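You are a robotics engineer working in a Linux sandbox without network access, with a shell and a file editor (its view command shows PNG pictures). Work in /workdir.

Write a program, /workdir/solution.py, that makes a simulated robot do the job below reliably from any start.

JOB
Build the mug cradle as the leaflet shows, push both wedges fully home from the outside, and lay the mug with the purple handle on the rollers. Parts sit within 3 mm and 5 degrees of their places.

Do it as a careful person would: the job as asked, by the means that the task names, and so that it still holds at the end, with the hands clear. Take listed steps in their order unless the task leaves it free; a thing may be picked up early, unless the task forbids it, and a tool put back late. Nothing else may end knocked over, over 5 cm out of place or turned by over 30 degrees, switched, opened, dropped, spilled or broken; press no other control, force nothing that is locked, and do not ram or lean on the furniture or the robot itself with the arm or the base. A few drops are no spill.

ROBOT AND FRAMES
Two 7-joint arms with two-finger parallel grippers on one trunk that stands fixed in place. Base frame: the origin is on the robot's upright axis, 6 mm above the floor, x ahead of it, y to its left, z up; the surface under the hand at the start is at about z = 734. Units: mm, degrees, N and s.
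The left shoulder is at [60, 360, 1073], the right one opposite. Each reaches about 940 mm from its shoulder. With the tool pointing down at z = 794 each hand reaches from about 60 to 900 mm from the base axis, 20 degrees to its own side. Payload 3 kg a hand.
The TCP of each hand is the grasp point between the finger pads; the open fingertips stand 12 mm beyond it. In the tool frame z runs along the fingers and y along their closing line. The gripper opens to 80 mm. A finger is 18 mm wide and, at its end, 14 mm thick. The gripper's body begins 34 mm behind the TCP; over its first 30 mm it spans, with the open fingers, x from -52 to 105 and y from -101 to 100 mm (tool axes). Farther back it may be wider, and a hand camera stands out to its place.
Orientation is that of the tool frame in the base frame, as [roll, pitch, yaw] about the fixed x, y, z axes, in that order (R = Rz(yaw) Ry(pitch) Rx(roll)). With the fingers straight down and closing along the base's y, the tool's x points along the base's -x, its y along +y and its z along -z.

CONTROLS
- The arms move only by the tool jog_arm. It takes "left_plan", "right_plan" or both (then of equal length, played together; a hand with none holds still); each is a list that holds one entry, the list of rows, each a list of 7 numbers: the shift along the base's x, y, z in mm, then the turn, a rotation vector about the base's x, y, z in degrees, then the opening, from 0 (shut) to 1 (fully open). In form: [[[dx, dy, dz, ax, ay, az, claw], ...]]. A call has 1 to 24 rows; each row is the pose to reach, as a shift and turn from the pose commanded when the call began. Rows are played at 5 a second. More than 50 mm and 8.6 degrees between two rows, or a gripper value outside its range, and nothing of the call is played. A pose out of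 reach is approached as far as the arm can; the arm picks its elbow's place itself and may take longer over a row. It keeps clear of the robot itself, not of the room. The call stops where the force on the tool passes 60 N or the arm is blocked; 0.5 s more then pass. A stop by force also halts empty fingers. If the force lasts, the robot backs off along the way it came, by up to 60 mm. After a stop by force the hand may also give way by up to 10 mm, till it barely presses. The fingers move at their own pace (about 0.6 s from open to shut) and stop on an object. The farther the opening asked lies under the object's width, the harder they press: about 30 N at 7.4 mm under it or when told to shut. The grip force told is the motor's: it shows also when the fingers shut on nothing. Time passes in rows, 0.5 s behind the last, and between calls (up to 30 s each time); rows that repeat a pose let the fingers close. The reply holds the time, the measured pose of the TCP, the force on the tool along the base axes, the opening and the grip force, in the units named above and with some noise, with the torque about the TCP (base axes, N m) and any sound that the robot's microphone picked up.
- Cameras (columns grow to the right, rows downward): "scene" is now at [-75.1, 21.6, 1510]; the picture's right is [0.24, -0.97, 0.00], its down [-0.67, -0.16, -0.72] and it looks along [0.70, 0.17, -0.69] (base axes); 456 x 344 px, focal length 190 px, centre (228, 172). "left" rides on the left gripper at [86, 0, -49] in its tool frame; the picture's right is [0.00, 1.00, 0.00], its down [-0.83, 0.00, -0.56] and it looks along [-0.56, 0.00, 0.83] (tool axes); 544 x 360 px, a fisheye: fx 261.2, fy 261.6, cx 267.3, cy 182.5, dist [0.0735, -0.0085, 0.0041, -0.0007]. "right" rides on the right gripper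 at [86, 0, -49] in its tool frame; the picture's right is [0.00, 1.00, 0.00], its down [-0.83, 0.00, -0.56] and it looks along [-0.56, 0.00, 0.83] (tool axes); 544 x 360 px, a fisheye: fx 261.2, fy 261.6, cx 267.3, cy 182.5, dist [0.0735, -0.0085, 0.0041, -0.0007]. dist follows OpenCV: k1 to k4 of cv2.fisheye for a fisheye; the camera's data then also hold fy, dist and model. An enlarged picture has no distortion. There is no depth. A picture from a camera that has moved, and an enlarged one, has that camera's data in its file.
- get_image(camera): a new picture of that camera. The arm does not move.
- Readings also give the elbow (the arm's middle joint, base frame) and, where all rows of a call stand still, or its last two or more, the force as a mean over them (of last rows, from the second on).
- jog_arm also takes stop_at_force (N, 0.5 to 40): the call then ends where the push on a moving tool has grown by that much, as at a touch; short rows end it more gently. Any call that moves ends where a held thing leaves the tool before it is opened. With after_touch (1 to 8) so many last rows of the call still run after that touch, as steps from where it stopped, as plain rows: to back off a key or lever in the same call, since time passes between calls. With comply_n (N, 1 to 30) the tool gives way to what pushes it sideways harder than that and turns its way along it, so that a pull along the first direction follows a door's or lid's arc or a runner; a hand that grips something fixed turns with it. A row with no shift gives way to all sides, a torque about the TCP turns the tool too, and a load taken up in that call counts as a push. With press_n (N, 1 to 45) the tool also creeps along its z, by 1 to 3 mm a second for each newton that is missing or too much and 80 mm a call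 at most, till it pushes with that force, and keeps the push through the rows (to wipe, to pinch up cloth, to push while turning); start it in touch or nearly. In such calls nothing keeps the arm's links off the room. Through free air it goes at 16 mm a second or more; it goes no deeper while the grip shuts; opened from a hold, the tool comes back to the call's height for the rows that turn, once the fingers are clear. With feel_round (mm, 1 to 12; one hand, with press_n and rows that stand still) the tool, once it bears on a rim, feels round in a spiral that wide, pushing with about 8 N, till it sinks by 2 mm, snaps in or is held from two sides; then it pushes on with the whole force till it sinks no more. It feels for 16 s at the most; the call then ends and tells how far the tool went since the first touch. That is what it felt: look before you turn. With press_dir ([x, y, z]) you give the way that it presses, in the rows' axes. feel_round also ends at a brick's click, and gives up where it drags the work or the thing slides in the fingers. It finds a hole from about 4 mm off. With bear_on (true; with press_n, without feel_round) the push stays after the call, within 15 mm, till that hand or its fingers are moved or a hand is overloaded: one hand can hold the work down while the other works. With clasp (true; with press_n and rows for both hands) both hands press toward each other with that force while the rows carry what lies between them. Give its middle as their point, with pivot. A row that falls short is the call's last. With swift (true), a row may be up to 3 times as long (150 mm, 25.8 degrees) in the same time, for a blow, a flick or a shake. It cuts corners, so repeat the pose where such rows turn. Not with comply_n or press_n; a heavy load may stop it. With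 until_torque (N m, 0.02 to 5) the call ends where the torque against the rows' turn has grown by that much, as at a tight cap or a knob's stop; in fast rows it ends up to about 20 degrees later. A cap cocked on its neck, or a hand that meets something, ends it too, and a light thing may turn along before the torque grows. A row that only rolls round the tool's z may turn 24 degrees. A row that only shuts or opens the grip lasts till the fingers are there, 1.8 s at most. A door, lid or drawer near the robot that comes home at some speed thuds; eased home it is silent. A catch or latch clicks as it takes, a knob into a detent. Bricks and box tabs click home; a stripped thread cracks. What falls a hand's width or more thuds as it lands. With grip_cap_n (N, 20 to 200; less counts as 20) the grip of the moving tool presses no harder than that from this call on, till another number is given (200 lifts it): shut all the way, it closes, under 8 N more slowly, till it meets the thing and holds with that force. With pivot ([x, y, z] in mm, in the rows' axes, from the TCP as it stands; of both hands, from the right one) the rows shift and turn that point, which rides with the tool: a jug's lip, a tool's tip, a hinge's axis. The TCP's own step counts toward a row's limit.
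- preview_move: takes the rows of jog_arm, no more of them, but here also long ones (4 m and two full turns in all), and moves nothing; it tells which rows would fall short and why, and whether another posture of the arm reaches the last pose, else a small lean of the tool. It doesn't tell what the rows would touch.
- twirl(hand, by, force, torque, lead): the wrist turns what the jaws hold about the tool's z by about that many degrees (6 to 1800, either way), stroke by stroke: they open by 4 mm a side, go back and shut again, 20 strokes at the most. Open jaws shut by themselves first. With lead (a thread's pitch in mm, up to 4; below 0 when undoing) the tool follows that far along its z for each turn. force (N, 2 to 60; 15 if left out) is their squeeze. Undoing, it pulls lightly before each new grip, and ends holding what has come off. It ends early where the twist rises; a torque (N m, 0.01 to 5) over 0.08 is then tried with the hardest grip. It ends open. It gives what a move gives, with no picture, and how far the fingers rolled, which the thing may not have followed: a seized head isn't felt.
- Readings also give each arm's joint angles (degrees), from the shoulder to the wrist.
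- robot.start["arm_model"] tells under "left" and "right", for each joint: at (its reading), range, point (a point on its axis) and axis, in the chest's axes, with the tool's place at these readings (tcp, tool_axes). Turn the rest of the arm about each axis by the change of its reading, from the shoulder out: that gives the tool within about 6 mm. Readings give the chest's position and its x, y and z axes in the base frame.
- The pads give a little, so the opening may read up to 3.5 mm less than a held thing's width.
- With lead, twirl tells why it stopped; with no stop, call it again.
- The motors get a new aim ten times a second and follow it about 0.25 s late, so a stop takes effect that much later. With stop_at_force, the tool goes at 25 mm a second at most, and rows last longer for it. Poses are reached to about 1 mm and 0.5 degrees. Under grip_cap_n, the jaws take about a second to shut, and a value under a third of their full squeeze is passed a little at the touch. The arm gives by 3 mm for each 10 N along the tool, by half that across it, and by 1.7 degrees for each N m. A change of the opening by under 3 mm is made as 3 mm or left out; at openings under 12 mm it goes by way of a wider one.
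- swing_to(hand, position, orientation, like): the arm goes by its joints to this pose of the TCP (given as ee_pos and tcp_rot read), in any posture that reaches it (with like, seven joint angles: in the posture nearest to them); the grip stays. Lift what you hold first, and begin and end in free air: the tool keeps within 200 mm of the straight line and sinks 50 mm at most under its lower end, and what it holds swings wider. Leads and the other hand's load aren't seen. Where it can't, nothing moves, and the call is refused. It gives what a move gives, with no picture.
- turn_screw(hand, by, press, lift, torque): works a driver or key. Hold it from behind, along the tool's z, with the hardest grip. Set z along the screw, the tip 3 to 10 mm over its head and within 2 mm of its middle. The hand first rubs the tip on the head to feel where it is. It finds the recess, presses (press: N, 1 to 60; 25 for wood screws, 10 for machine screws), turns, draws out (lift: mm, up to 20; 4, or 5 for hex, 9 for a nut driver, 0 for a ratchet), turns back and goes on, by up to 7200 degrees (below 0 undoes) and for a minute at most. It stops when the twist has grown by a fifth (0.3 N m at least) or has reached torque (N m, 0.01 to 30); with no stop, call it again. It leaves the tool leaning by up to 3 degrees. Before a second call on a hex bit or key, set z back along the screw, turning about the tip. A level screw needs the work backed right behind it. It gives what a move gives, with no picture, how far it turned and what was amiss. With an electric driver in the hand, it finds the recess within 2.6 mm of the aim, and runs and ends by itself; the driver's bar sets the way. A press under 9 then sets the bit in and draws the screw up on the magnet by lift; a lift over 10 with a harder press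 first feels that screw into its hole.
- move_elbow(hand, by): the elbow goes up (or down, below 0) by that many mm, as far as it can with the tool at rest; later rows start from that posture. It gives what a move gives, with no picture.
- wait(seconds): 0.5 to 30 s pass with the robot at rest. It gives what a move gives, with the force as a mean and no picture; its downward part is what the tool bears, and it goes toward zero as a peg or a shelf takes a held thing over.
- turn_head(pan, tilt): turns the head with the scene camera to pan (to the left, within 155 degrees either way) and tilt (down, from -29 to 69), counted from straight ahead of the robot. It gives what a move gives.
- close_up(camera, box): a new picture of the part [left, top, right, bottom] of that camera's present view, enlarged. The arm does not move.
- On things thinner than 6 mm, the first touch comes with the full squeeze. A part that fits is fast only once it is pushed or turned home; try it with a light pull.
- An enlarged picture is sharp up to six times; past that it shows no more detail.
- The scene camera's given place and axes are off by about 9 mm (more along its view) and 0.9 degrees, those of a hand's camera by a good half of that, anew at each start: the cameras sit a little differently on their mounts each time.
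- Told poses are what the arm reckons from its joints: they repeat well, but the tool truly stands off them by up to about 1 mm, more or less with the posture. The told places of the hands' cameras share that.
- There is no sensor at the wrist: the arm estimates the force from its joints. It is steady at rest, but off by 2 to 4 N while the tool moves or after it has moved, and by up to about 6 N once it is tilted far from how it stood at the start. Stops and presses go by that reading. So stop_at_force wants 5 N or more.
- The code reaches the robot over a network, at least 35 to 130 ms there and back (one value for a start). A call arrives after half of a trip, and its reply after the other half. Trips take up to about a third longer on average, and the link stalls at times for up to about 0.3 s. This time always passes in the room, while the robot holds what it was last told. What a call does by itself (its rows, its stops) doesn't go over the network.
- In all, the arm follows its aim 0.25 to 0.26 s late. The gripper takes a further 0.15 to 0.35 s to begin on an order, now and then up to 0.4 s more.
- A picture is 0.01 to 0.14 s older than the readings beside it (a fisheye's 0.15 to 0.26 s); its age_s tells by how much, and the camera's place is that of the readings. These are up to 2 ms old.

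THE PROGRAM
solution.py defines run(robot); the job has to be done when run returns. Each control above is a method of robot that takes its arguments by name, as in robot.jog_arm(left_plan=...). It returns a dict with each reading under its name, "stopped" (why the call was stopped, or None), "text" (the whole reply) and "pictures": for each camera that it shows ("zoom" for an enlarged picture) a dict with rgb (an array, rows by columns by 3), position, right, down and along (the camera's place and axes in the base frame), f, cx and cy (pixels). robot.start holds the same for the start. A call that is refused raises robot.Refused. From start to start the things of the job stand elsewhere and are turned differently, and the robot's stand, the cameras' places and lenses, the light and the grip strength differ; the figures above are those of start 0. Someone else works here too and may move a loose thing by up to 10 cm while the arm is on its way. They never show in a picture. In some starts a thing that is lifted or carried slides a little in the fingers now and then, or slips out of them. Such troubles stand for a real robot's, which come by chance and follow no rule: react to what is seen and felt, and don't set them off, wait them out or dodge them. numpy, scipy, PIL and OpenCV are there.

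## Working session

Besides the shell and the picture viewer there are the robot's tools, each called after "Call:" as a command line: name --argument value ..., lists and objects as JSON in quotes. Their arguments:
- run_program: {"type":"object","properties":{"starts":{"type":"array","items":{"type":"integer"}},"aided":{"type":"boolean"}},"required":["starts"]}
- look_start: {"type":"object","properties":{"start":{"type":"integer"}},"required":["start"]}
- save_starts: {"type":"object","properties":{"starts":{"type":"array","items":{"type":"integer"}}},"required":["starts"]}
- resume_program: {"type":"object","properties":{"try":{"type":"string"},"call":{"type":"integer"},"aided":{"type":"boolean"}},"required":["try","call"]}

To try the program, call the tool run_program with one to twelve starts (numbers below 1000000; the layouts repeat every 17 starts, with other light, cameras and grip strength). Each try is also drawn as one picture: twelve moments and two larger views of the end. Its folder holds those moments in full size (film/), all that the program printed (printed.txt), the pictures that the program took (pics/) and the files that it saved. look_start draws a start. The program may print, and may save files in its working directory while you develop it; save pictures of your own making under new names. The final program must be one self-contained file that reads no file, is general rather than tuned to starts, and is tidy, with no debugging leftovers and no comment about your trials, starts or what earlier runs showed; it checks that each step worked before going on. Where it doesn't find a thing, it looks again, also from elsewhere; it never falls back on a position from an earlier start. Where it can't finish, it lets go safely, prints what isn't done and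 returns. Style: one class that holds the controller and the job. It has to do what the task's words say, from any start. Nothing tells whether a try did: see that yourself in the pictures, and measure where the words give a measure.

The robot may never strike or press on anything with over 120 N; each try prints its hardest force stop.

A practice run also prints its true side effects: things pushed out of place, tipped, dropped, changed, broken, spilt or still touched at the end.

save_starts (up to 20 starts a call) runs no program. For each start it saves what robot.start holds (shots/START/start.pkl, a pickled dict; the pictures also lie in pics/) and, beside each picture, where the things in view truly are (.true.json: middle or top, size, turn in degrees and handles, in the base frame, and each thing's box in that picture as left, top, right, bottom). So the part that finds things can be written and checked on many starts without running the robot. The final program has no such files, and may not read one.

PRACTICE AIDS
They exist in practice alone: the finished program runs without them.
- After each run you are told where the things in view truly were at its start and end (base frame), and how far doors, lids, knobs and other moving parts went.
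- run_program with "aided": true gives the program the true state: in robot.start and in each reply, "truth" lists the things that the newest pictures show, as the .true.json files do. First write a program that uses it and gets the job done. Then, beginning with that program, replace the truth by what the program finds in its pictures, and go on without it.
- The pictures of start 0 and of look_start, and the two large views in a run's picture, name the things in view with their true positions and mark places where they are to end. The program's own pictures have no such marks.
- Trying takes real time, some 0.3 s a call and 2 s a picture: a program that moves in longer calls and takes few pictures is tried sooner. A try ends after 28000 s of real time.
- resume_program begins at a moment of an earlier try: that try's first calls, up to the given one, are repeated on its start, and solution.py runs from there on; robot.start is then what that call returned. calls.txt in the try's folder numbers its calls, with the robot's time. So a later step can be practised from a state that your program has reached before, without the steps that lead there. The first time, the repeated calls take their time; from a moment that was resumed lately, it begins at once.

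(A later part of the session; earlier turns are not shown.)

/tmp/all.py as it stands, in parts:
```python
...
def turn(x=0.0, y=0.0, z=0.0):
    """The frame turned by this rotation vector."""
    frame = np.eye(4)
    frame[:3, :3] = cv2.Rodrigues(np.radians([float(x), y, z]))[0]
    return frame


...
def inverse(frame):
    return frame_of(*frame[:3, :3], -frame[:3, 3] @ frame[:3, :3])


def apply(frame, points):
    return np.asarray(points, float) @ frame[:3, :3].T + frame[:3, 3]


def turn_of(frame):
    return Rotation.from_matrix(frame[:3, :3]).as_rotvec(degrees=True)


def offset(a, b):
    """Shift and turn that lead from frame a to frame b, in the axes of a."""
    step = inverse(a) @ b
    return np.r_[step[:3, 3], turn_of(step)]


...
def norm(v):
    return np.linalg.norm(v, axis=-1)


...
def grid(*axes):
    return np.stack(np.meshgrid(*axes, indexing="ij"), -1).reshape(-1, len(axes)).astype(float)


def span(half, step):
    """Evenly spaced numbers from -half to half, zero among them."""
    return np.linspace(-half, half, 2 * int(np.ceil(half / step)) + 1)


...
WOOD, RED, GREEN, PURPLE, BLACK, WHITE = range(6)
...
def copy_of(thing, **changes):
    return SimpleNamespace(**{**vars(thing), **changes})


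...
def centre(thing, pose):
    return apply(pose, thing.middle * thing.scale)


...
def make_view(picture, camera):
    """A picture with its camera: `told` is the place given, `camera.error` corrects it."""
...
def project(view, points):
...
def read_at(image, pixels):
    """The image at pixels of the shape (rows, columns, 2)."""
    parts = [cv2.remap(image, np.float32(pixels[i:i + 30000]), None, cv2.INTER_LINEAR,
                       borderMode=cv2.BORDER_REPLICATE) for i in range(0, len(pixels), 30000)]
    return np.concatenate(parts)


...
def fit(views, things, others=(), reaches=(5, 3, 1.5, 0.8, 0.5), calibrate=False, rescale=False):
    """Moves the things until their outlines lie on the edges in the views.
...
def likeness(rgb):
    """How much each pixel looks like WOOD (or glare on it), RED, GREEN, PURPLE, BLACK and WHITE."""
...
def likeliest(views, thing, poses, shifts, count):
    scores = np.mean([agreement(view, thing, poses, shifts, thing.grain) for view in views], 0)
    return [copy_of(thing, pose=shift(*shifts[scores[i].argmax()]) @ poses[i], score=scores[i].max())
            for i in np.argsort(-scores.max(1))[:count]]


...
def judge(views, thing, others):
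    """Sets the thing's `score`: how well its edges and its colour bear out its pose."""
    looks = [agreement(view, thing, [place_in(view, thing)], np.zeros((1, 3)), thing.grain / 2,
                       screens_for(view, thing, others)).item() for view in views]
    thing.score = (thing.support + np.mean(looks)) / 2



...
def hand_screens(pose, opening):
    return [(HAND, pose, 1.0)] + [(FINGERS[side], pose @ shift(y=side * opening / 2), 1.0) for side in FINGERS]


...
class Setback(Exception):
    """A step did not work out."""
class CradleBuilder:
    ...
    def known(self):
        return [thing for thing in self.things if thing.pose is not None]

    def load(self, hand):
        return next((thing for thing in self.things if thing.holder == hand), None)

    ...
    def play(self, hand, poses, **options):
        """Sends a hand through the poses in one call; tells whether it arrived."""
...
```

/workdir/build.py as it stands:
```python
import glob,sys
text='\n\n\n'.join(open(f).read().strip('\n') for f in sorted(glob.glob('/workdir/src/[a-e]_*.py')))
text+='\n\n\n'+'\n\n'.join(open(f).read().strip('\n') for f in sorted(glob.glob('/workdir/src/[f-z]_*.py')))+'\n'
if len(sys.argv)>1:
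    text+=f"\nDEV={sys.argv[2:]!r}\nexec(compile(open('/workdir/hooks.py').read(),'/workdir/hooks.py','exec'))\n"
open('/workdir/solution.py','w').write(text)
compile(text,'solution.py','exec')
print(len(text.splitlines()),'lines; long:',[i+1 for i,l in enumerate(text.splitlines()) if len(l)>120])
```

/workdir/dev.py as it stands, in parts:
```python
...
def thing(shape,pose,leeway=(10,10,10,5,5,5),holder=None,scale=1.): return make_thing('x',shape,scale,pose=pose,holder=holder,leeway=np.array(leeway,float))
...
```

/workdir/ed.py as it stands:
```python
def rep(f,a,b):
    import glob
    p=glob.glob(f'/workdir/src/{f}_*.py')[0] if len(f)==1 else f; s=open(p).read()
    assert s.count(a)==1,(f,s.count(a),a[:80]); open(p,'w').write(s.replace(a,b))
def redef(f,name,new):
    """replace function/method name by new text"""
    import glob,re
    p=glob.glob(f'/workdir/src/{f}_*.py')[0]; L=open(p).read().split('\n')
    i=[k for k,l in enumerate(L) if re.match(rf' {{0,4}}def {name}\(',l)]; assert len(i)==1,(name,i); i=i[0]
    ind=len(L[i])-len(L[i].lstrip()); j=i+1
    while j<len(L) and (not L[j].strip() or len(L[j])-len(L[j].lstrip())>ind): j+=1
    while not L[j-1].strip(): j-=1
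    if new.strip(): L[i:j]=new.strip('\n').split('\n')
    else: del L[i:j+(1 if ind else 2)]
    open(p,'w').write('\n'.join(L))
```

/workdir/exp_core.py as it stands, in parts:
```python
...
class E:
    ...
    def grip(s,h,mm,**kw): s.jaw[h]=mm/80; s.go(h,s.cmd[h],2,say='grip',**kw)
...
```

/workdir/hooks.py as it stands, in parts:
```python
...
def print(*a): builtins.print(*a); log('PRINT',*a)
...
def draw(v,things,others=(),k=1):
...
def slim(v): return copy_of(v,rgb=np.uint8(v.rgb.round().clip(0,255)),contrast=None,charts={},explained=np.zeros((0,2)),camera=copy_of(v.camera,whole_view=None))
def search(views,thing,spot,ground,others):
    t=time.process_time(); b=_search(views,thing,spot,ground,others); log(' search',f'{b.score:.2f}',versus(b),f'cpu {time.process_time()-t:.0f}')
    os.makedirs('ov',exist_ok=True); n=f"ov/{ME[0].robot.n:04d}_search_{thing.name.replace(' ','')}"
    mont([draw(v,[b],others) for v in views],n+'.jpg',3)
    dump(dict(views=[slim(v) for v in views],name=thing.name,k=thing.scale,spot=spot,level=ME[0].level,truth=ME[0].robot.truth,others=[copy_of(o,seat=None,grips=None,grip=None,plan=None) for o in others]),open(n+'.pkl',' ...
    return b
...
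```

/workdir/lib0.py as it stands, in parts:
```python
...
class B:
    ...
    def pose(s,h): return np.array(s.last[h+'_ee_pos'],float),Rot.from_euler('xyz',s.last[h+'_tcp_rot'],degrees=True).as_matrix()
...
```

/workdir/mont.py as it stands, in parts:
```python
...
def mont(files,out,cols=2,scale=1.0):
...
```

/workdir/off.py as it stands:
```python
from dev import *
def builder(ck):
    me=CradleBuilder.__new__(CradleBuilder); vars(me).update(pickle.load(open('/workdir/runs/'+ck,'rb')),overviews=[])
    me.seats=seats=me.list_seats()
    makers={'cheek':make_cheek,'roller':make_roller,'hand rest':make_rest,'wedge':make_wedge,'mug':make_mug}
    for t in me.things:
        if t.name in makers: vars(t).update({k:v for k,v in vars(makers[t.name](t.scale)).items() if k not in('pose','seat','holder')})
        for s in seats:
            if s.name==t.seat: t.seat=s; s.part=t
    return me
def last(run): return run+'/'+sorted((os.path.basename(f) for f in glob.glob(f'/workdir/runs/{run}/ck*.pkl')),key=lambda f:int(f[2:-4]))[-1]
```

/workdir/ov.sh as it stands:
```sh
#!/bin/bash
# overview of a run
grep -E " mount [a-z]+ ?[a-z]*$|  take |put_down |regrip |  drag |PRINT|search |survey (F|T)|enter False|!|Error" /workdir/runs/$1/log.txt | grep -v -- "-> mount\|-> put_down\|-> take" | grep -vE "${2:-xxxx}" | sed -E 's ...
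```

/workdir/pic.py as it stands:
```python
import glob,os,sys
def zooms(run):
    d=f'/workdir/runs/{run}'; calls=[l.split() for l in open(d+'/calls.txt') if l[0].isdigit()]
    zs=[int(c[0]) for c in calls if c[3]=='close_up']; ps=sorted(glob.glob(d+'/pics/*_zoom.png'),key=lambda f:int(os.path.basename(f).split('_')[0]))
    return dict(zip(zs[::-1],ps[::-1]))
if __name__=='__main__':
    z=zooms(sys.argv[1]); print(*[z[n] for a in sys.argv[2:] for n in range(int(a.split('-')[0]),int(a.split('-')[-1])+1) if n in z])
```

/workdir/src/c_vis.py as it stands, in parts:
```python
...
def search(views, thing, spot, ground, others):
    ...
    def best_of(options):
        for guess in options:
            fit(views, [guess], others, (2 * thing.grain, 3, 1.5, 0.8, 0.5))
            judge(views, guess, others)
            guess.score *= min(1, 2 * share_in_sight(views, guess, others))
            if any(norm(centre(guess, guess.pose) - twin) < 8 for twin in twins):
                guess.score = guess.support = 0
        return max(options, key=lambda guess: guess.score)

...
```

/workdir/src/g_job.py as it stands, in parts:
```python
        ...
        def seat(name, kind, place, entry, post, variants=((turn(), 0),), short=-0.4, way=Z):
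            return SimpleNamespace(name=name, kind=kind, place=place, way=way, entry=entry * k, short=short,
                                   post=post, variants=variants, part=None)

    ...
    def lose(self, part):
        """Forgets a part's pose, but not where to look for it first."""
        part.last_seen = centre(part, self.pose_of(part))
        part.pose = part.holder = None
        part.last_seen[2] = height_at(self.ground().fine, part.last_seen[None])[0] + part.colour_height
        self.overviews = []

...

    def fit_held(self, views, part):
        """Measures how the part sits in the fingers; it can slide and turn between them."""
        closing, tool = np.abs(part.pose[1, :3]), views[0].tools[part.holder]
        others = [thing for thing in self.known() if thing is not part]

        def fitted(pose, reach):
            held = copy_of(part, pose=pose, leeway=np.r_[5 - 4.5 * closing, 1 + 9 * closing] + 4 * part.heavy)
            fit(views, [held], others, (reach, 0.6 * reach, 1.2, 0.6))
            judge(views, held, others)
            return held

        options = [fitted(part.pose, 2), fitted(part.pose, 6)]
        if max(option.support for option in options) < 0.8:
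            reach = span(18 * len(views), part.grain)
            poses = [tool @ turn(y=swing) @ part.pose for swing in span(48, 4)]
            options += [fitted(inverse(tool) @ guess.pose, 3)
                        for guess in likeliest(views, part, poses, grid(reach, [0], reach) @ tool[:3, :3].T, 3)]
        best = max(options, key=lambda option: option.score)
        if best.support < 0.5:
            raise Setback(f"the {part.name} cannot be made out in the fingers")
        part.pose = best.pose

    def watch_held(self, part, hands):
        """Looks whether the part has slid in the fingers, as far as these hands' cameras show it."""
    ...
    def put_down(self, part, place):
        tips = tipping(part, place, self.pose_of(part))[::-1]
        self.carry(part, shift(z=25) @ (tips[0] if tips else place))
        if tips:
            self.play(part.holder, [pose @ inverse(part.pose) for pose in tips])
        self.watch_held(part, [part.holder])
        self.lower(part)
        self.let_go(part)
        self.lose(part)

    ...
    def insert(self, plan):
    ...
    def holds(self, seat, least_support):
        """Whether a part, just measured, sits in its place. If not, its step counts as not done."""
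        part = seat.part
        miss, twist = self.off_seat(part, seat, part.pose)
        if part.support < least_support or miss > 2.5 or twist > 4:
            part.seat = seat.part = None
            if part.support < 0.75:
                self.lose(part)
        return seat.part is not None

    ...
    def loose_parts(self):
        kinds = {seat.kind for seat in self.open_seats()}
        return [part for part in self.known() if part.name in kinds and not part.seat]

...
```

```bash
cd /workdir && python3 - <<'E'
from ed import *
redef('g','fit_held','''    def fit_held(self, views, part):
        """Measures how the part sits in the fingers. It can slide and turn between them; the mug can also twist."""
        closing, tool = np.abs(part.pose[1, :3]), views[0].tools[part.holder]
        others = [thing for thing in self.known() if thing is not part]

        def fitted(pose, reach):
            held = copy_of(part, pose=pose, leeway=np.r_[5 - 4.5 * closing, 1 + 9 * closing] + 4 * part.heavy)
            fit(views, [held], others, (reach, 0.6 * reach, 1.2, 0.6))
            judge(views, held, others)
            return held

        options = [fitted(part.pose, 2), fitted(part.pose, 6)]
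        for twist, step in [(0, part.grain), (36, 6)][:1 + part.heavy]:
            if max(option.support for option in options) < 0.8:
                turns, reach = grid(span(twist, 9), span(48, 1.5 * step), span(twist, 9)), span(18 * len(views), step)
                options += [fitted(inverse(tool) @ guess.pose, max(step, 3))
                            for guess in likeliest(views, part, [tool @ turn(*by) @ part.pose for by in turns],
                                                   grid(reach, [0], reach) @ tool[:3, :3].T, 4)]
        best = max(options, key=lambda option: option.score)
        if best.support < 0.5:
            raise Setback(f"the {part.name} cannot be made out in the fingers")
        part.pose = best.pose
''')
E
cat > /tmp/d5.py <<'E'
import sys; sys.path.insert(0,'/workdir')
from off import *
from pic import zooms
import json
from PIL import Image
z=zooms('038_start306')
for a,b in ((447,448),(451,452),(468,469)):
    me=builder('038_start306/ck413.pkl'); vs=[]; tools={}
    for n,hand in ((a,'left'),(b,'right')):
        j=json.load(open(z[n][:-3]+'json')); j['rgb']=np.array(Image.open(z[n]))[:,:,:3]; v=make_view(j,me.cameras[hand]); tools[hand]=v.told@inverse(me.cameras[hand].mount); vs.append(v)
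    for v in vs: v.tools=tools; v.screens=hand_screens(tools['left'],80)+hand_screens(tools['right'],12)
    m=me.loose_parts()[0]; m.grip=m.grips[180]; m.pose=b0=inverse(m.grip.pose); m.holder='right'; t0=time.time()
    try: me.fit_held(vs,m)
    except Setback: print('fail')
    fit(vs,[m],me.known(),(.6,)); print(m.support,offset(b0,m.pose),turn_of(m.pose@inverse(b0)),apply(m.pose,[76.5,0,45]),tools['right'][:3,2],time.time()-t0)
    if a==447: mont([draw(v,[m],1) for v in vs],'/tmp/m.jpg',2)
E
python3 /tmp/d5.py
```

```text
0.7994505494505495 [-9.55  8.65 -2.88  0.41  0.65 -7.23] [-6.2   0.59  3.74] [ 2.51  0.05 10.1 ] [ 0.08  0.58 -0.81] 4.4556872844696045
0.8136882129277566 [-9.75  8.93 -3.3   0.49  0.69 -7.2 ] [-6.23  0.61  3.66] [ 2.2   0.32 10.48] [ 0.08  0.58 -0.81] 4.41883659362793
0.930835734870317 [-13.08  10.67   0.57  -0.03   1.33  -9.23] [-7.65  1.32  5.17] [ 6.56  0.19 11.4 ] [ 0.08  0.58 -0.81] 4.330520153045654
```

View /tmp/m.jpg

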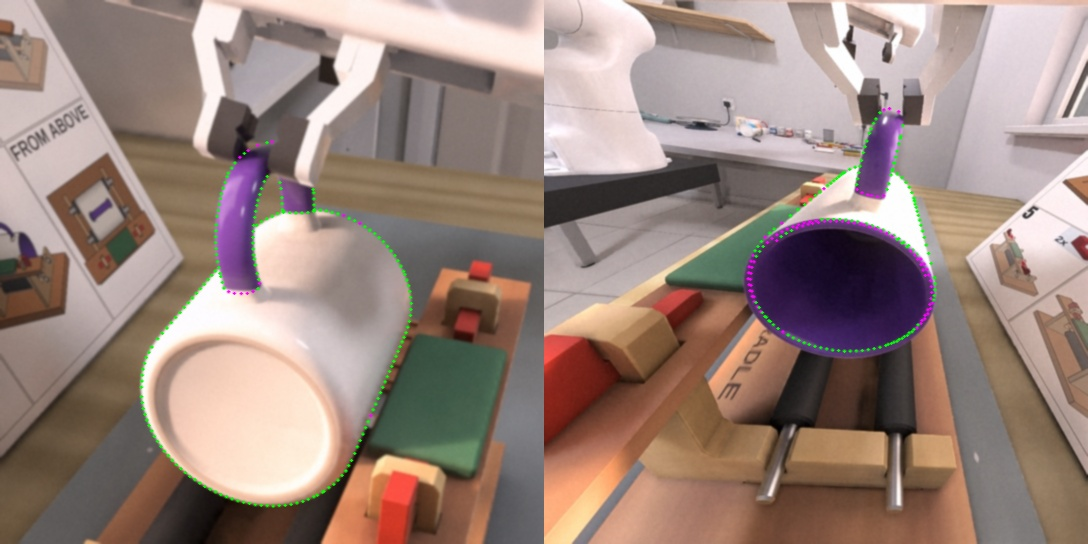

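```bash
cd /workdir && python3 - <<'E'
from ed import *
rep('g','''        for twist, step in [(0, part.grain), (36, 6)][:1 + part.heavy]:
            if max(option.support for option in options) < 0.8:
                turns, reach = grid(span(twist, 9), span(48, 1.5 * step), span(twist, 9)), span(18 * len(views), step)
                options += [fitted(inverse(tool) @ guess.pose, max(step, 3))
                            for guess in likeliest(views, part, [tool @ turn(*by) @ part.pose for by in turns],
                                                   grid(reach, [0], reach) @ tool[:3, :3].T, 4)]
''','''        if max(option.support for option in options) < 0.8:
            poses = [tool @ turn(y=swing) @ turn(*part.pose[:3, 2] * roll) @ part.pose
                     for swing, roll in grid(span(48, 4), span(24 * part.heavy, 4))]
            reach = span(18 * len(views), part.grain)
            options += [fitted(inverse(tool) @ guess.pose, 3)
                        for guess in likeliest(views, part, poses, grid(reach, [0], reach) @ tool[:3, :3].T, 3)]
''')
rep('g','the mug can also twist.','the mug can also roll.')
rep('c','''            if any(norm(centre(guess, guess.pose) - twin) < 8 for twin in twins):
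''','''            if any(norm(centre(guess, guess.pose) - twin) < 8 for twin in twins) or belies(views[0], guess):
''')
rep('c','''def search(views''','''def belies(view, thing):
    """Whether the view shows the green of a thing that is taken to lie with its green side down."""
    if thing.colour != GREEN or thing.pose[2, 2] > -0.5:
        return False
    middle = project(view, apply(thing.pose, grid(span(10, 5), span(30, 5), [0])))
    return read_at(likeness(view.rgb)[GREEN], middle[None]).mean() > 0.25


def search(views''')
rep('g','''        if part.support < least_support or miss > 2.5 or twist > 4:
            part.seat = seat.part = None
            if part.support < 0.75:
                self.lose(part)
''','''        least_support, least_to_keep = (0.6, 0.3) if seat.kind == "wedge" else (least_support, 0.75)
        if part.support < least_support or miss > 2.5 or twist > 4:
            part.seat = seat.part = None
            if part.support < least_to_keep:
                self.lose(part)
''')
rep('g','''            self.play(part.holder, [pose @ inverse(part.pose) for pose in tips])
''','''            self.play(part.holder, [pose @ inverse(part.pose) for pose in tips], stop_at_force=12)
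''')
E
python3 /tmp/d5.py; cat tr4.py; grep -h -B1 "holds [a-z]* wedge 0.5" runs/0[23]*/log.txt | grep -o "sup [0-9.]*/[0-9]*" | sort | uniq -c | head -8;  python3 tr4.py runs/038_start306/ov/*search_handrest.pkl runs/034_start210/ov/0[45]*search_handrest.pkl 2>&1 | cut -c1-170 | head -12
```

```text
0.9526462395543176 [-9.63  8.61 -1.44  0.3   0.01 -7.41] [-6.24 -0.03  4.01] [ 4.75 -0.03  9.28] [ 0.08  0.58 -0.81] 1.6348159313201904
0.8192307692307692 [-9.73  8.94 -3.32  0.49  0.68 -7.21] [-6.24  0.6   3.66] [ 2.18  0.31 10.48] [ 0.08  0.58 -0.81] 1.859243392944336
0.9281609195402298 [-13.08  10.65   0.58  -0.05   1.34  -9.23] [-7.64  1.33  5.18] [ 6.56  0.18 11.39] [ 0.08  0.58 -0.81] 1.5663037300109863
from dev import *
makers={'cheek':make_cheek,'roller':make_roller,'hand rest':make_rest,'wedge':make_wedge,'mug':make_mug,'slotted block':make_rack}
def loadp(f):
    d=pickle.load(open(f,'rb'))
    for v in d['views']:
        v.rgb=np.float32(v.rgb); v.contrast=v.rgb@np.float32([[0.3, 0.8, 0.4], [0.5, -0.8, 0.4], [0.2, 0, -0.8]])
    for o in d['others']:
        if o.name in makers and o.name!='slotted block': m=makers[o.name](o.scale); o.shape=m.shape; o.solid=m.solid
    return d
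if __name__=='__main__':
  for f in sys.argv[1:]:
    d=loadp(f); t=makers[d['name']](d['k']); t0=time.time()
    b=search(d['views'],t,d['spot'],ground_of([o for o in d['others'] if not o.holder],d['level']-12),d['others'])
    T=[u for u in d['truth'] if d['name'] in u['name'] and not(d['name']=='roller' and 'rest' in u['name'])]
    c=centre(b,b.pose); e=min((c-u['centre'] for u in T),key=norm) if T else None
    print(f[5:-4],'%.2f sup %.2f'%(b.score,b.support),None if e is None else e.round(1),round(time.time()-t0))
038_start306/ov/0045_search_handrest 0.76 sup 0.93 [ 0.7  0.2 -0.3] 5
038_start306/ov/0243_search_handrest 0.73 sup 0.88 [ 0.8  0.4 -0.4] 4
038_start306/ov/0265_search_handrest 0.75 sup 0.89 [ 0.8 -0.1  0.2] 4
034_start210/ov/0402_search_handrest 0.79 sup 0.88 [ 0.7 -0.1  1.3] 4
034_start210/ov/0412_search_handrest 0.38 sup 0.37 [ 237.4 -575.2  -13.1] 12
034_start210/ov/0418_search_handrest 0.38 sup 0.43 [  93.9 -583.2    8.7] 11
034_start210/ov/0424_search_handrest 0.79 sup 0.80 [0.4 0.6 0.8] 7
034_start210/ov/0437_search_handrest 0.87 sup 0.95 [-0.1  0.5  1. ] 13
034_start210/ov/0451_search_handrest 0.88 sup 0.97 [0.1 1.  1. ] 14
034_start210/ov/0464_search_handrest 0.66 sup 0.70 [4.5 9.9 0.3] 13
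034_start210/ov/0476_search_handrest 0.86 sup 0.93 [-0.2  1.1  1. ] 13
034_start210/ov/0486_search_handrest 0.34 sup 0.35 [  83.9 -551.3  -12.4] 11
```

```bash
cd /workdir && grep -h -B4 "holds [a-z]* wedge 0.5" runs/0[23]*/log.txt | grep "fit_cradle wedge\|holds" | grep -B1 holds | grep -o "sup [0-9.]*/[0-9]*" | sort | head -6 | tr '\n' ' '; ./ov.sh 038_start308 "mount|survey" | tail -22
```

```text
sup 0.82/72 sup 0.88/75 sup 0.92/108 sup 0.93/102 sup 0.94/120 sup 0.95/106 339 ! {'heard': 'thud', 'stopped in row 4 (right hand)': 'the held thing left the tool; the commanded pose is now the '}
339 PRINT left wedge: the wedge has slipped out of the fingers
352 search 0.92 wedge <[ 701.5 -266.2 760.5] x-148 z[-0.53, 0.85, -0.0]> sup 1.00/357 |err [-0.2 0.8 1.5] yaw 32.0 tilt 90
352 take right wedge ns
356 ! {'stopped in row 2 (right hand)': 'the force on the tool changed by as much as was asked; the c'}
360 put_down wedge <[ 616.3 -303.9 760.1] x148 z[0.53, 0.85, 0.0]>
361 ! {'stopped in row 10 (right hand)': 'the held thing left the tool; the commanded pose is now the '}
361 PRINT left wedge: the wedge has slipped out of the fingers
375 search 0.91 wedge <[ 618.3 -302.9 760.4] x152 z[0.47, 0.88, -0.0]> sup 1.00/372 |err [-0.3 0.5 1.4] yaw -28.0 tilt 90
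375 take right wedge ns
377 PRINT left wedge: the wedge is no longer where it was
391 search 0.03 wedge <[ 582.2 -305.9 765.1] x6 z[0.08, -0.94, -0.34]> sup 0.05/14 |err [-28.9 66. 2.3] yaw -33.0 tilt 90
401 search 0.91 wedge <[ 615. -391.7 760.5] x146 z[0.55, 0.83, -0.0]> sup 1.00/372 |err [-0.5 0.6 1.4] yaw -33.0 tilt 90
401 take right wedge ns
408 put_down wedge <[ 664.4 -335.3 756.4] x178 z[0.0, 0.1, 0.99]>
419 search 0.92 wedge <[ 664.1 -335.2 755.7] x179 > sup 0.99/340 |err [0.2 1. 1. ] yaw -1.0 tilt 0
419 take right wedge ns
459 take left mug ns
465 put_down mug <[ 634.3 -111.3 756.1] x118 >
479 search 0.80 mug <[ 633.7 -112.3 756.2] x117 > sup 0.95/455 |err [-0.9 0.7 1. ] yaw -63.0 tilt 0
479 take right mug ns
518 PRINT The cradle is built and the mug lies on it.
```

```bash
cd /workdir && echo "{'roller':([1,2],20,260),'mug':([1,2],20,450)}" > drops.txt && python3 lint.py && python3 build.py dev
```

```text
UNDEF side top
UNDEF a top
unused: ['__init__']
1820 lines; long: []
```

Call:
run_program --starts '[314,315,316,317,318,319]' --aided true

```text
start 314: the program ran to its end; ended at 597 s after 398 calls; force stops 0; side effects: none; picture: runs/039_start314/film.png
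truly, at the start (base frame, mm): cradle cheek middle [773.0, 188.0, 812.0], turned -91.0 degrees; rubber roller middle [774.0, -181.0, 762.0], turned -1.0 degrees; locking wedge middle [646.0, 122.0, 757.0], turned 31.0 degrees; cradle cheek middle [772.0, 128.0, 812.0], turned -91.0 degrees; rubber roller middle [773.0, -241.0, 762.0], turned -1.0 degrees; locking wedge middle [714.0, -313.0, 757.0], turned 12.0 degrees; hand rest middle [623.0, -29.0, 754.0], turned -89.0 degrees; blank mug with a purple handle middle [849.0, 309.0, 794.0], turned 24.0 degrees; slotted block middle [788.0, 158.0, 754.0], turned -91.0 degrees; roller rest middle [774.0, -211.0, 750.0], turned -91.0 degrees; cradle base middle [755.0, -31.0, 756.0], turned -91.0 degrees; cradle parts board middle [721.0, -30.0, 740.0], turned -91.0 degrees
truly, at the end (base frame, mm): cradle cheek middle [754.0, 33.0, 814.0], turned -91.0 degrees; rubber roller middle [796.0, -31.0, 784.0], turned 89.0 degrees; locking wedge middle [699.0, 34.0, 867.0], turned 89.0 degrees; cradle cheek middle [753.0, -94.0, 814.0], turned -91.0 degrees; rubber roller middle [741.0, -30.0, 784.0], turned 89.0 degrees; locking wedge middle [697.0, -93.0, 867.0], turned -91.0 degrees; hand rest middle [698.0, -30.0, 855.0], turned -91.0 degrees; blank mug with a purple handle middle [768.0, -31.0, 850.0], turned -116.0 degrees
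mug: the mug has slipped out of the fingers
The cradle is built and the mug lies on it.
clock 597.2 calls 398 real 666

start 315: the program ran to its end; ended at 463 s after 261 calls; force stops 0; side effects: none; picture: runs/039_start315/film.png
truly, at the start (base frame, mm): cradle cheek middle [782.0, 299.0, 811.0], turned -86.0 degrees; rubber roller middle [812.0, -62.0, 763.0], turned 4.0 degrees; cradle cheek middle [786.0, 242.0, 811.0], turned -86.0 degrees; rubber roller middle [816.0, -116.0, 763.0], turned 4.0 degrees; locking wedge middle [591.0, -103.0, 758.0], turned -9.0 degrees; hand rest middle [638.0, 75.0, 755.0], turned -84.0 degrees; blank mug with a purple handle middle [637.0, 371.0, 794.0], turned -15.0 degrees; slotted block middle [798.0, 271.0, 755.0], turned -86.0 degrees
truly, at the end (base frame, mm): cradle cheek middle [773.0, 146.0, 813.0], turned -86.0 degrees; rubber roller middle [812.0, -62.0, 763.0], turned 4.0 degrees; locking wedge middle [757.0, 353.0, 758.0], turned 17.0 degrees; cradle cheek middle [782.0, 23.0, 813.0], turned -86.0 degrees; rubber roller middle [891.0, 1.0, 769.0], turned 1.0 degrees; locking wedge middle [591.0, -103.0, 758.0], turned -9.0 degrees; hand rest middle [638.0, 75.0, 755.0], turned -84.0 degrees; blank mug with a purple handle middle [637.0, 371.0, 794.0], turned -15.0 degrees
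rear roller: the roller has slipped out of the fingers
rear roller: there is no way to take the roller
rear roller: there is no way to take the roller
rear roller: there is no way to take the roller
rear roller: there is no way to take the roller
the rear roller could not be put in place
Not done: rear roller, front roller, hand rest, right wedge, left wedge, mug
clock 462.6 calls 261 real 452

start 316: the program ran to its end; ended at 766 s after 453 calls; force stops 0; side effects: cr mug is still touched; picture: runs/039_start316/film.png
truly, at the start (base frame, mm): cradle cheek middle [830.0, 249.0, 824.0], turned -89.0 degrees; rubber roller middle [878.0, -127.0, 775.0], turned -172.0 degrees; locking wedge middle [601.0, 221.0, 763.0], turned -37.0 degrees; cradle cheek middle [831.0, 190.0, 824.0], turned -89.0 degrees; rubber roller middle [840.0, -182.0, 774.0], turned 1.0 degrees; locking wedge middle [597.0, 88.0, 757.0], turned -99.0 degrees; hand rest middle [680.0, 26.0, 766.0], turned -87.0 degrees; blank mug with a purple handle middle [846.0, 378.0, 806.0], turned 68.0 degrees; roller rest middle [840.0, -155.0, 762.0], turned -89.0 degrees
truly, at the end (base frame, mm): cradle cheek middle [814.0, 90.0, 826.0], turned -89.0 degrees; rubber roller middle [802.0, 28.0, 796.0], turned -89.0 degrees; locking wedge middle [760.0, -39.0, 879.0], turned -94.0 degrees; cradle cheek middle [815.0, -36.0, 826.0], turned -89.0 degrees; rubber roller middle [857.0, 27.0, 796.0], turned 91.0 degrees; locking wedge middle [758.0, 89.0, 879.0], turned 89.0 degrees; hand rest middle [759.0, 27.0, 867.0], turned -89.0 degrees; blank mug with a purple handle middle [660.0, -173.0, 921.0], turned -100.0 degrees; roller rest middle [840.0, -155.0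, 762.0], turned -89.0 degrees; cradle parts board middle [780.0, 27.0, 753.0], turned -89.0 degrees; cradle base middle [816.0, 27.0, 768.0], turned -89.0 degrees
front roller: the roller has slipped out of the fingers
mug: the mug has slipped out of the fingers
mug: the right hand does not get there
right wedge: the right hand does not get there
right wedge: the right hand does not get there
right wedge: the right hand does not get there
right wedge: the right hand does not get there
the right wedge could not be put in place
Not done: right wedge, mug
clock 765.9 calls 453 real 767

start 317: the program ran to its end; ended at 765 s after 481 calls; force stops 0; side effects: none; picture: runs/039_start317/film.png
truly, at the start (base frame, mm): cradle cheek middle [779.0, 273.0, 820.0], turned -86.0 degrees; rubber roller middle [807.0, -112.0, 774.0], turned 4.0 degrees; locking wedge middle [587.0, -10.0, 769.0], turned 161.0 degrees; cradle cheek middle [782.0, 218.0, 820.0], turned -86.0 degrees; rubber roller middle [810.0, -165.0, 774.0], turned 4.0 degrees; locking wedge middle [568.0, -66.0, 752.0], turned -99.0 degrees; hand rest middle [641.0, 39.0, 766.0], turned -84.0 degrees; blank mug with a purple handle middle [797.0, 396.0, 804.0], turned 24.0 degrees; slotted block middle [794.0, 246.0, 767.0], turned -86.0 degrees; roller rest middle [809.0, -138.0, 763.0], turned -86.0 degrees; cradle parts board middle [740.0, 45.0, 753.0], turned -86.0 degrees
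truly, at the end (base frame, mm): cradle cheek middle [770.0, 106.0, 822.0], turned -86.0 degrees; rubber roller middle [814.0, 50.0, 794.0], turned 94.0 degrees; locking wedge middle [725.0, -15.0, 872.0], turned -87.0 degrees; cradle cheek middle [777.0, -12.0, 822.0], turned -87.0 degrees; rubber roller middle [762.0, 46.0, 794.0], turned 94.0 degrees; locking wedge middle [719.0, 103.0, 872.0], turned 94.0 degrees; hand rest middle [722.0, 44.0, 861.0], turned -86.0 degrees; blank mug with a purple handle middle [788.0, 48.0, 855.0], turned -176.0 degrees
rear roller: the roller has slipped out of the fingers
mug: the mug has slipped out of the fingers
The cradle is built and the mug lies on it.
clock 765.2 calls 481 real 799

start 318: the program ran to its end; ended at 829 s after 474 calls; force stops 0; side effects: cr mug is still touched; picture: runs/039_start318/film.png
truly, at the start (base frame, mm): cradle cheek middle [786.0, 311.0, 821.0], turned -83.0 degrees; rubber roller middle [917.0, -147.0, 770.0], turned -171.0 degrees; locking wedge middle [613.0, 294.0, 769.0], turned 76.0 degrees; cradle cheek middle [793.0, 255.0, 821.0], turned -83.0 degrees; rubber roller middle [841.0, -110.0, 774.0], turned 7.0 degrees; locking wedge middle [638.0, -135.0, 769.0], turned 99.0 degrees; hand rest middle [660.0, 78.0, 766.0], turned -81.0 degrees; blank mug with a purple handle middle [690.0, 419.0, 804.0], turned 176.0 degrees; slotted block middle [803.0, 285.0, 767.0], turned -83.0 degrees; cradle parts board middle [759.0, 91.0, 753.0], turned -83.0 degrees; roller rest middle [838.0, -80.0, 762.0], turned -83.0 degrees
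truly, at the end (base frame, mm): cradle cheek middle [786.0, 154.0, 823.0], turned -83.0 degrees; rubber roller middle [780.0, 93.0, 795.0], turned -83.0 degrees; locking wedge middle [734.0, 148.0, 873.0], turned 97.0 degrees; cradle cheek middle [800.0, 35.0, 823.0], turned -83.0 degrees; rubber roller middle [833.0, 100.0, 795.0], turned 97.0 degrees; locking wedge middle [749.0, 28.0, 873.0], turned -82.0 degrees; hand rest middle [741.0, 88.0, 862.0], turned -83.0 degrees; blank mug with a purple handle middle [659.0, -139.0, 889.0], turned -45.0 degrees; roller rest middle [838.0, -80.0, 762.0], turned -83.0 degrees; cradle parts board middle [759.0, 91.0, 753.0], turned -83.0 degrees; cradle base middle [795.0, 95.0, 768.0], turned -83.0 degrees
mug: the mug has slipped out of the fingers
mug: the right hand does not get there
mug: the right hand does not get there
mug: the right hand does not get there
mug: the right hand does not get there
the mug could not be put in place
Not done: mug
clock 829.0 calls 474 real 863

start 319: the program ran to its end; ended at 1047 s after 507 calls; force stops 0; side effects: cr mug on the floor; picture: runs/039_start319/film.png
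truly, at the start (base frame, mm): cradle cheek middle [824.0, 359.0, 819.0], turned -85.0 degrees; rubber roller middle [866.0, -21.0, 769.0], turned 5.0 degrees; locking wedge middle [618.0, 182.0, 758.0], turned 49.0 degrees; cradle cheek middle [830.0, 300.0, 819.0], turned -85.0 degrees; rubber roller middle [871.0, -79.0, 769.0], turned 5.0 degrees; locking wedge middle [664.0, -39.0, 764.0], turned -171.0 degrees; hand rest middle [698.0, 121.0, 761.0], turned -83.0 degrees; blank mug with a purple handle middle [782.0, 504.0, 801.0], turned -133.0 degrees; cradle parts board middle [796.0, 130.0, 748.0], turned -85.0 degrees; slotted block middle [842.0, 331.0, 761.0], turned -85.0 degrees
truly, at the end (base frame, mm): cradle cheek middle [822.0, 196.0, 821.0], turned -85.0 degrees; rubber roller middle [871.0, 138.0, 791.0], turned 95.0 degrees; locking wedge middle [767.0, 190.0, 874.0], turned 95.0 degrees; cradle cheek middle [834.0, 70.0, 821.0], turned -85.0 degrees; rubber roller middle [816.0, 132.0, 791.0], turned 96.0 degrees; locking wedge middle [779.0, 65.0, 874.0], turned -85.0 degrees; hand rest middle [773.0, 128.0, 862.0], turned -85.0 degrees; blank mug with a purple handle middle [22.0, 779.0, 49.0], turned -47.0 degrees
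right cheek: the roller has slipped out of the fingers
mug: the mug has slipped out of the fingers
mug: the mug is nowhere to be seen
mug: the mug is nowhere to be seen
mug: the mug is nowhere to be seen
mug: the mug is nowhere to be seen
the mug could not be put in place
Not done: mug
clock 1047.0 calls 507 real 1136
```

```bash
cd /workdir; for s in 314 316 317 318 319; do echo == $s; W=150 ./ov.sh 039_start$s "survey" | sed -n '/mount mug/,$p' | head -12; done; echo == 315;  W=150 ./ov.sh 039_start315 "survey" | sed -n '/mount rear/,$p' | head -8
```

```text
== 314
318 mount mug
318 take left mug ns
324 put_down mug <[ 614.3 -166.9 746.7] x119 >
339 search 0.80 mug <[ 612.4 -168.2 746.9] x122 > sup 0.94/431 |err [0.4 0.1 1. ] yaw -58.0 tilt 0
339 take right mug ns
345 ! TEST DROP mug <[ 588.3 -129. 781.7] x122 z[0.41, -0.65, 0.64]>
347 PRINT mug: the mug has slipped out of the fingers
361 search 0.72 mug <[ 605.9 -148.5 788.2] x33 z[0.56, -0.83, -0.0]> sup 0.86/403 |err [0.1 0.1 1.1] yaw -146.0 tilt 90
361 take right mug ns
397 PRINT The cradle is built and the mug lies on it.
== 316
320 mount mug
320 take left mug ns
327 put_down mug <[ 673.4 -114. 759.1] x121 >
342 search 0.82 mug <[ 675.9 -115. 759.4] x122 > sup 0.96/461 |err [-0.1 -0.9 0.9] yaw -58.0 tilt 0
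342 take right mug ns
349 ! TEST DROP mug <[639.3 -55.5 830.9] x-44 z[0.53, -0.85, -0.0]>
351 PRINT mug: the mug has slipped out of the fingers
360 mount left wedge
366 search 0.73 mug <[665.9 -40.2 799.5] x33 z[0.55, -0.84, -0.0]> sup 0.90/408 |err [ 0.3 -0.3 0. ] yaw -147.0 tilt 90
374 mount mug
374 take right mug ns
382 put_down mug <[672.9 -74. 759. ] x121 >
== 317
400 mount mug
400 take left mug ns
407 put_down mug <[636.3 -18.8 758.8] x124 >
408 ! TEST DROP mug <[770.2 290.9 899. ] x-178 >
409 ! {'heard': 'thud'}
410 PRINT mug: the mug has slipped out of the fingers
422 search 0.83 mug <[764.2 277.5 773.8] x178 > sup 0.96/428 |err [-0.4 0. 0.6] yaw -2.0 tilt 0
422 take left mug ns
427 put_down mug <[636.3 -18.8 758.8] x124 >
442 search 0.81 mug <[635.6 -18.9 759.4] x124 > sup 0.96/419 |err [-0.3 -0.1 0.1] yaw -56.0 tilt 0
442 take right mug ns
480 PRINT The cradle is built and the mug lies on it.
== 318
332 mount mug
332 take left mug ns
339 put_down mug <[659.1 20.9 758.6] x127 >
352 search 0.82 mug <[659.4 19.7 759. ] x127 > sup 0.96/430 |err [-0.6 0.7 0.5] yaw -53.0 tilt 0
352 take right mug ns
361 ! TEST DROP mug <[620.9 71.6 872.2] x20 z[0.6, -0.8, -0.0]>
363 PRINT mug: the mug has slipped out of the fingers
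377 search 0.75 mug <[657.9 83.9 796.7] x26 z[0.43, -0.9, 0.01]> sup 0.96/374 |err [ 0. 0.3 -0. ] yaw -154.0 tilt 90
377 drag plan(right,4165,cost 3.8,place <[633. 23.9 797.3] x26 z[0.43, -0.9, 0.01]>)
381 ! {'stopped in row 8 (right hand)': 'the force on the tool changed by as much as was asked; the c'}
391 search 0.78 mug <[650.7 58.8 796.9] x32 z[0.53, -0.85, 0.0]> sup 0.97/402 |err [ 0.4 0.1 -0.8] yaw -148.0 tilt 90
391 drag plan(right,6379,cost 3.7,place <[650.7 -6.2 797.3] x32 z[0.53, -0.85, 0.0]>)
== 319
333 mount mug
333 take left mug ns
340 put_down mug <[688.6 140.8 752.8] x125 >
353 search 0.78 mug <[690.6 141.9 753. ] x126 > sup 0.93/438 |err [-0.6 -1.1 -0.1] yaw -54.0 tilt 0
353 take left mug ns
359 ! {'stopped in row 16 (left hand)': 'the held thing left the tool; the commanded pose is now the '}
359 PRINT mug: the mug has slipped out of the fingers
360 ! {'heard': 'thud, thud'}
374 search 0.28 mug <[670.6 139.3 773.6] x5 z[0.09, -1.0, 0.0]> sup 0.32/73 |err [ 663.7 -686.4 706.6] yaw -47.0 tilt 0
384 search 0.20 mug <[666.4 172.6 775.6] x6 z[0.1, -1.0, -0.01]> sup 0.22/58 |err [ 669. -651.9 719.4] yaw -47.0 tilt 0
394 search 0.23 mug <[661.9 172. 789. ] x6 z[0.1, -1.0, -0.02]> sup 0.24/83 |err [ 663.9 -652.5 730.7] yaw -47.0 tilt 0
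398 PRINT mug: the mug is nowhere to be seen
== 315
124 mount rear roller
124 take right roller ns
135 ! TEST DROP roller <[817.2 -21. 886.4] x47 z[-0.23, 0.01, 0.97]>
136 ! {'heard': 'thud'}
137 PRINT rear roller: the roller has slipped out of the fingers
150 search 0.82 roller <[818.6 10.8 778.1] x3 z[0.01, -0.02, 1.0]> sup 0.97/188 |err [-0.4 0.8 0.1] yaw 4.0 tilt 38
150 drag plan(left,6944,cost 9.3,place <[784.8 1.5 778.1] x3 >)
153 ! {'stopped in row 8 (left hand)': 'the force on the tool changed by as much as was asked; the c'}
```

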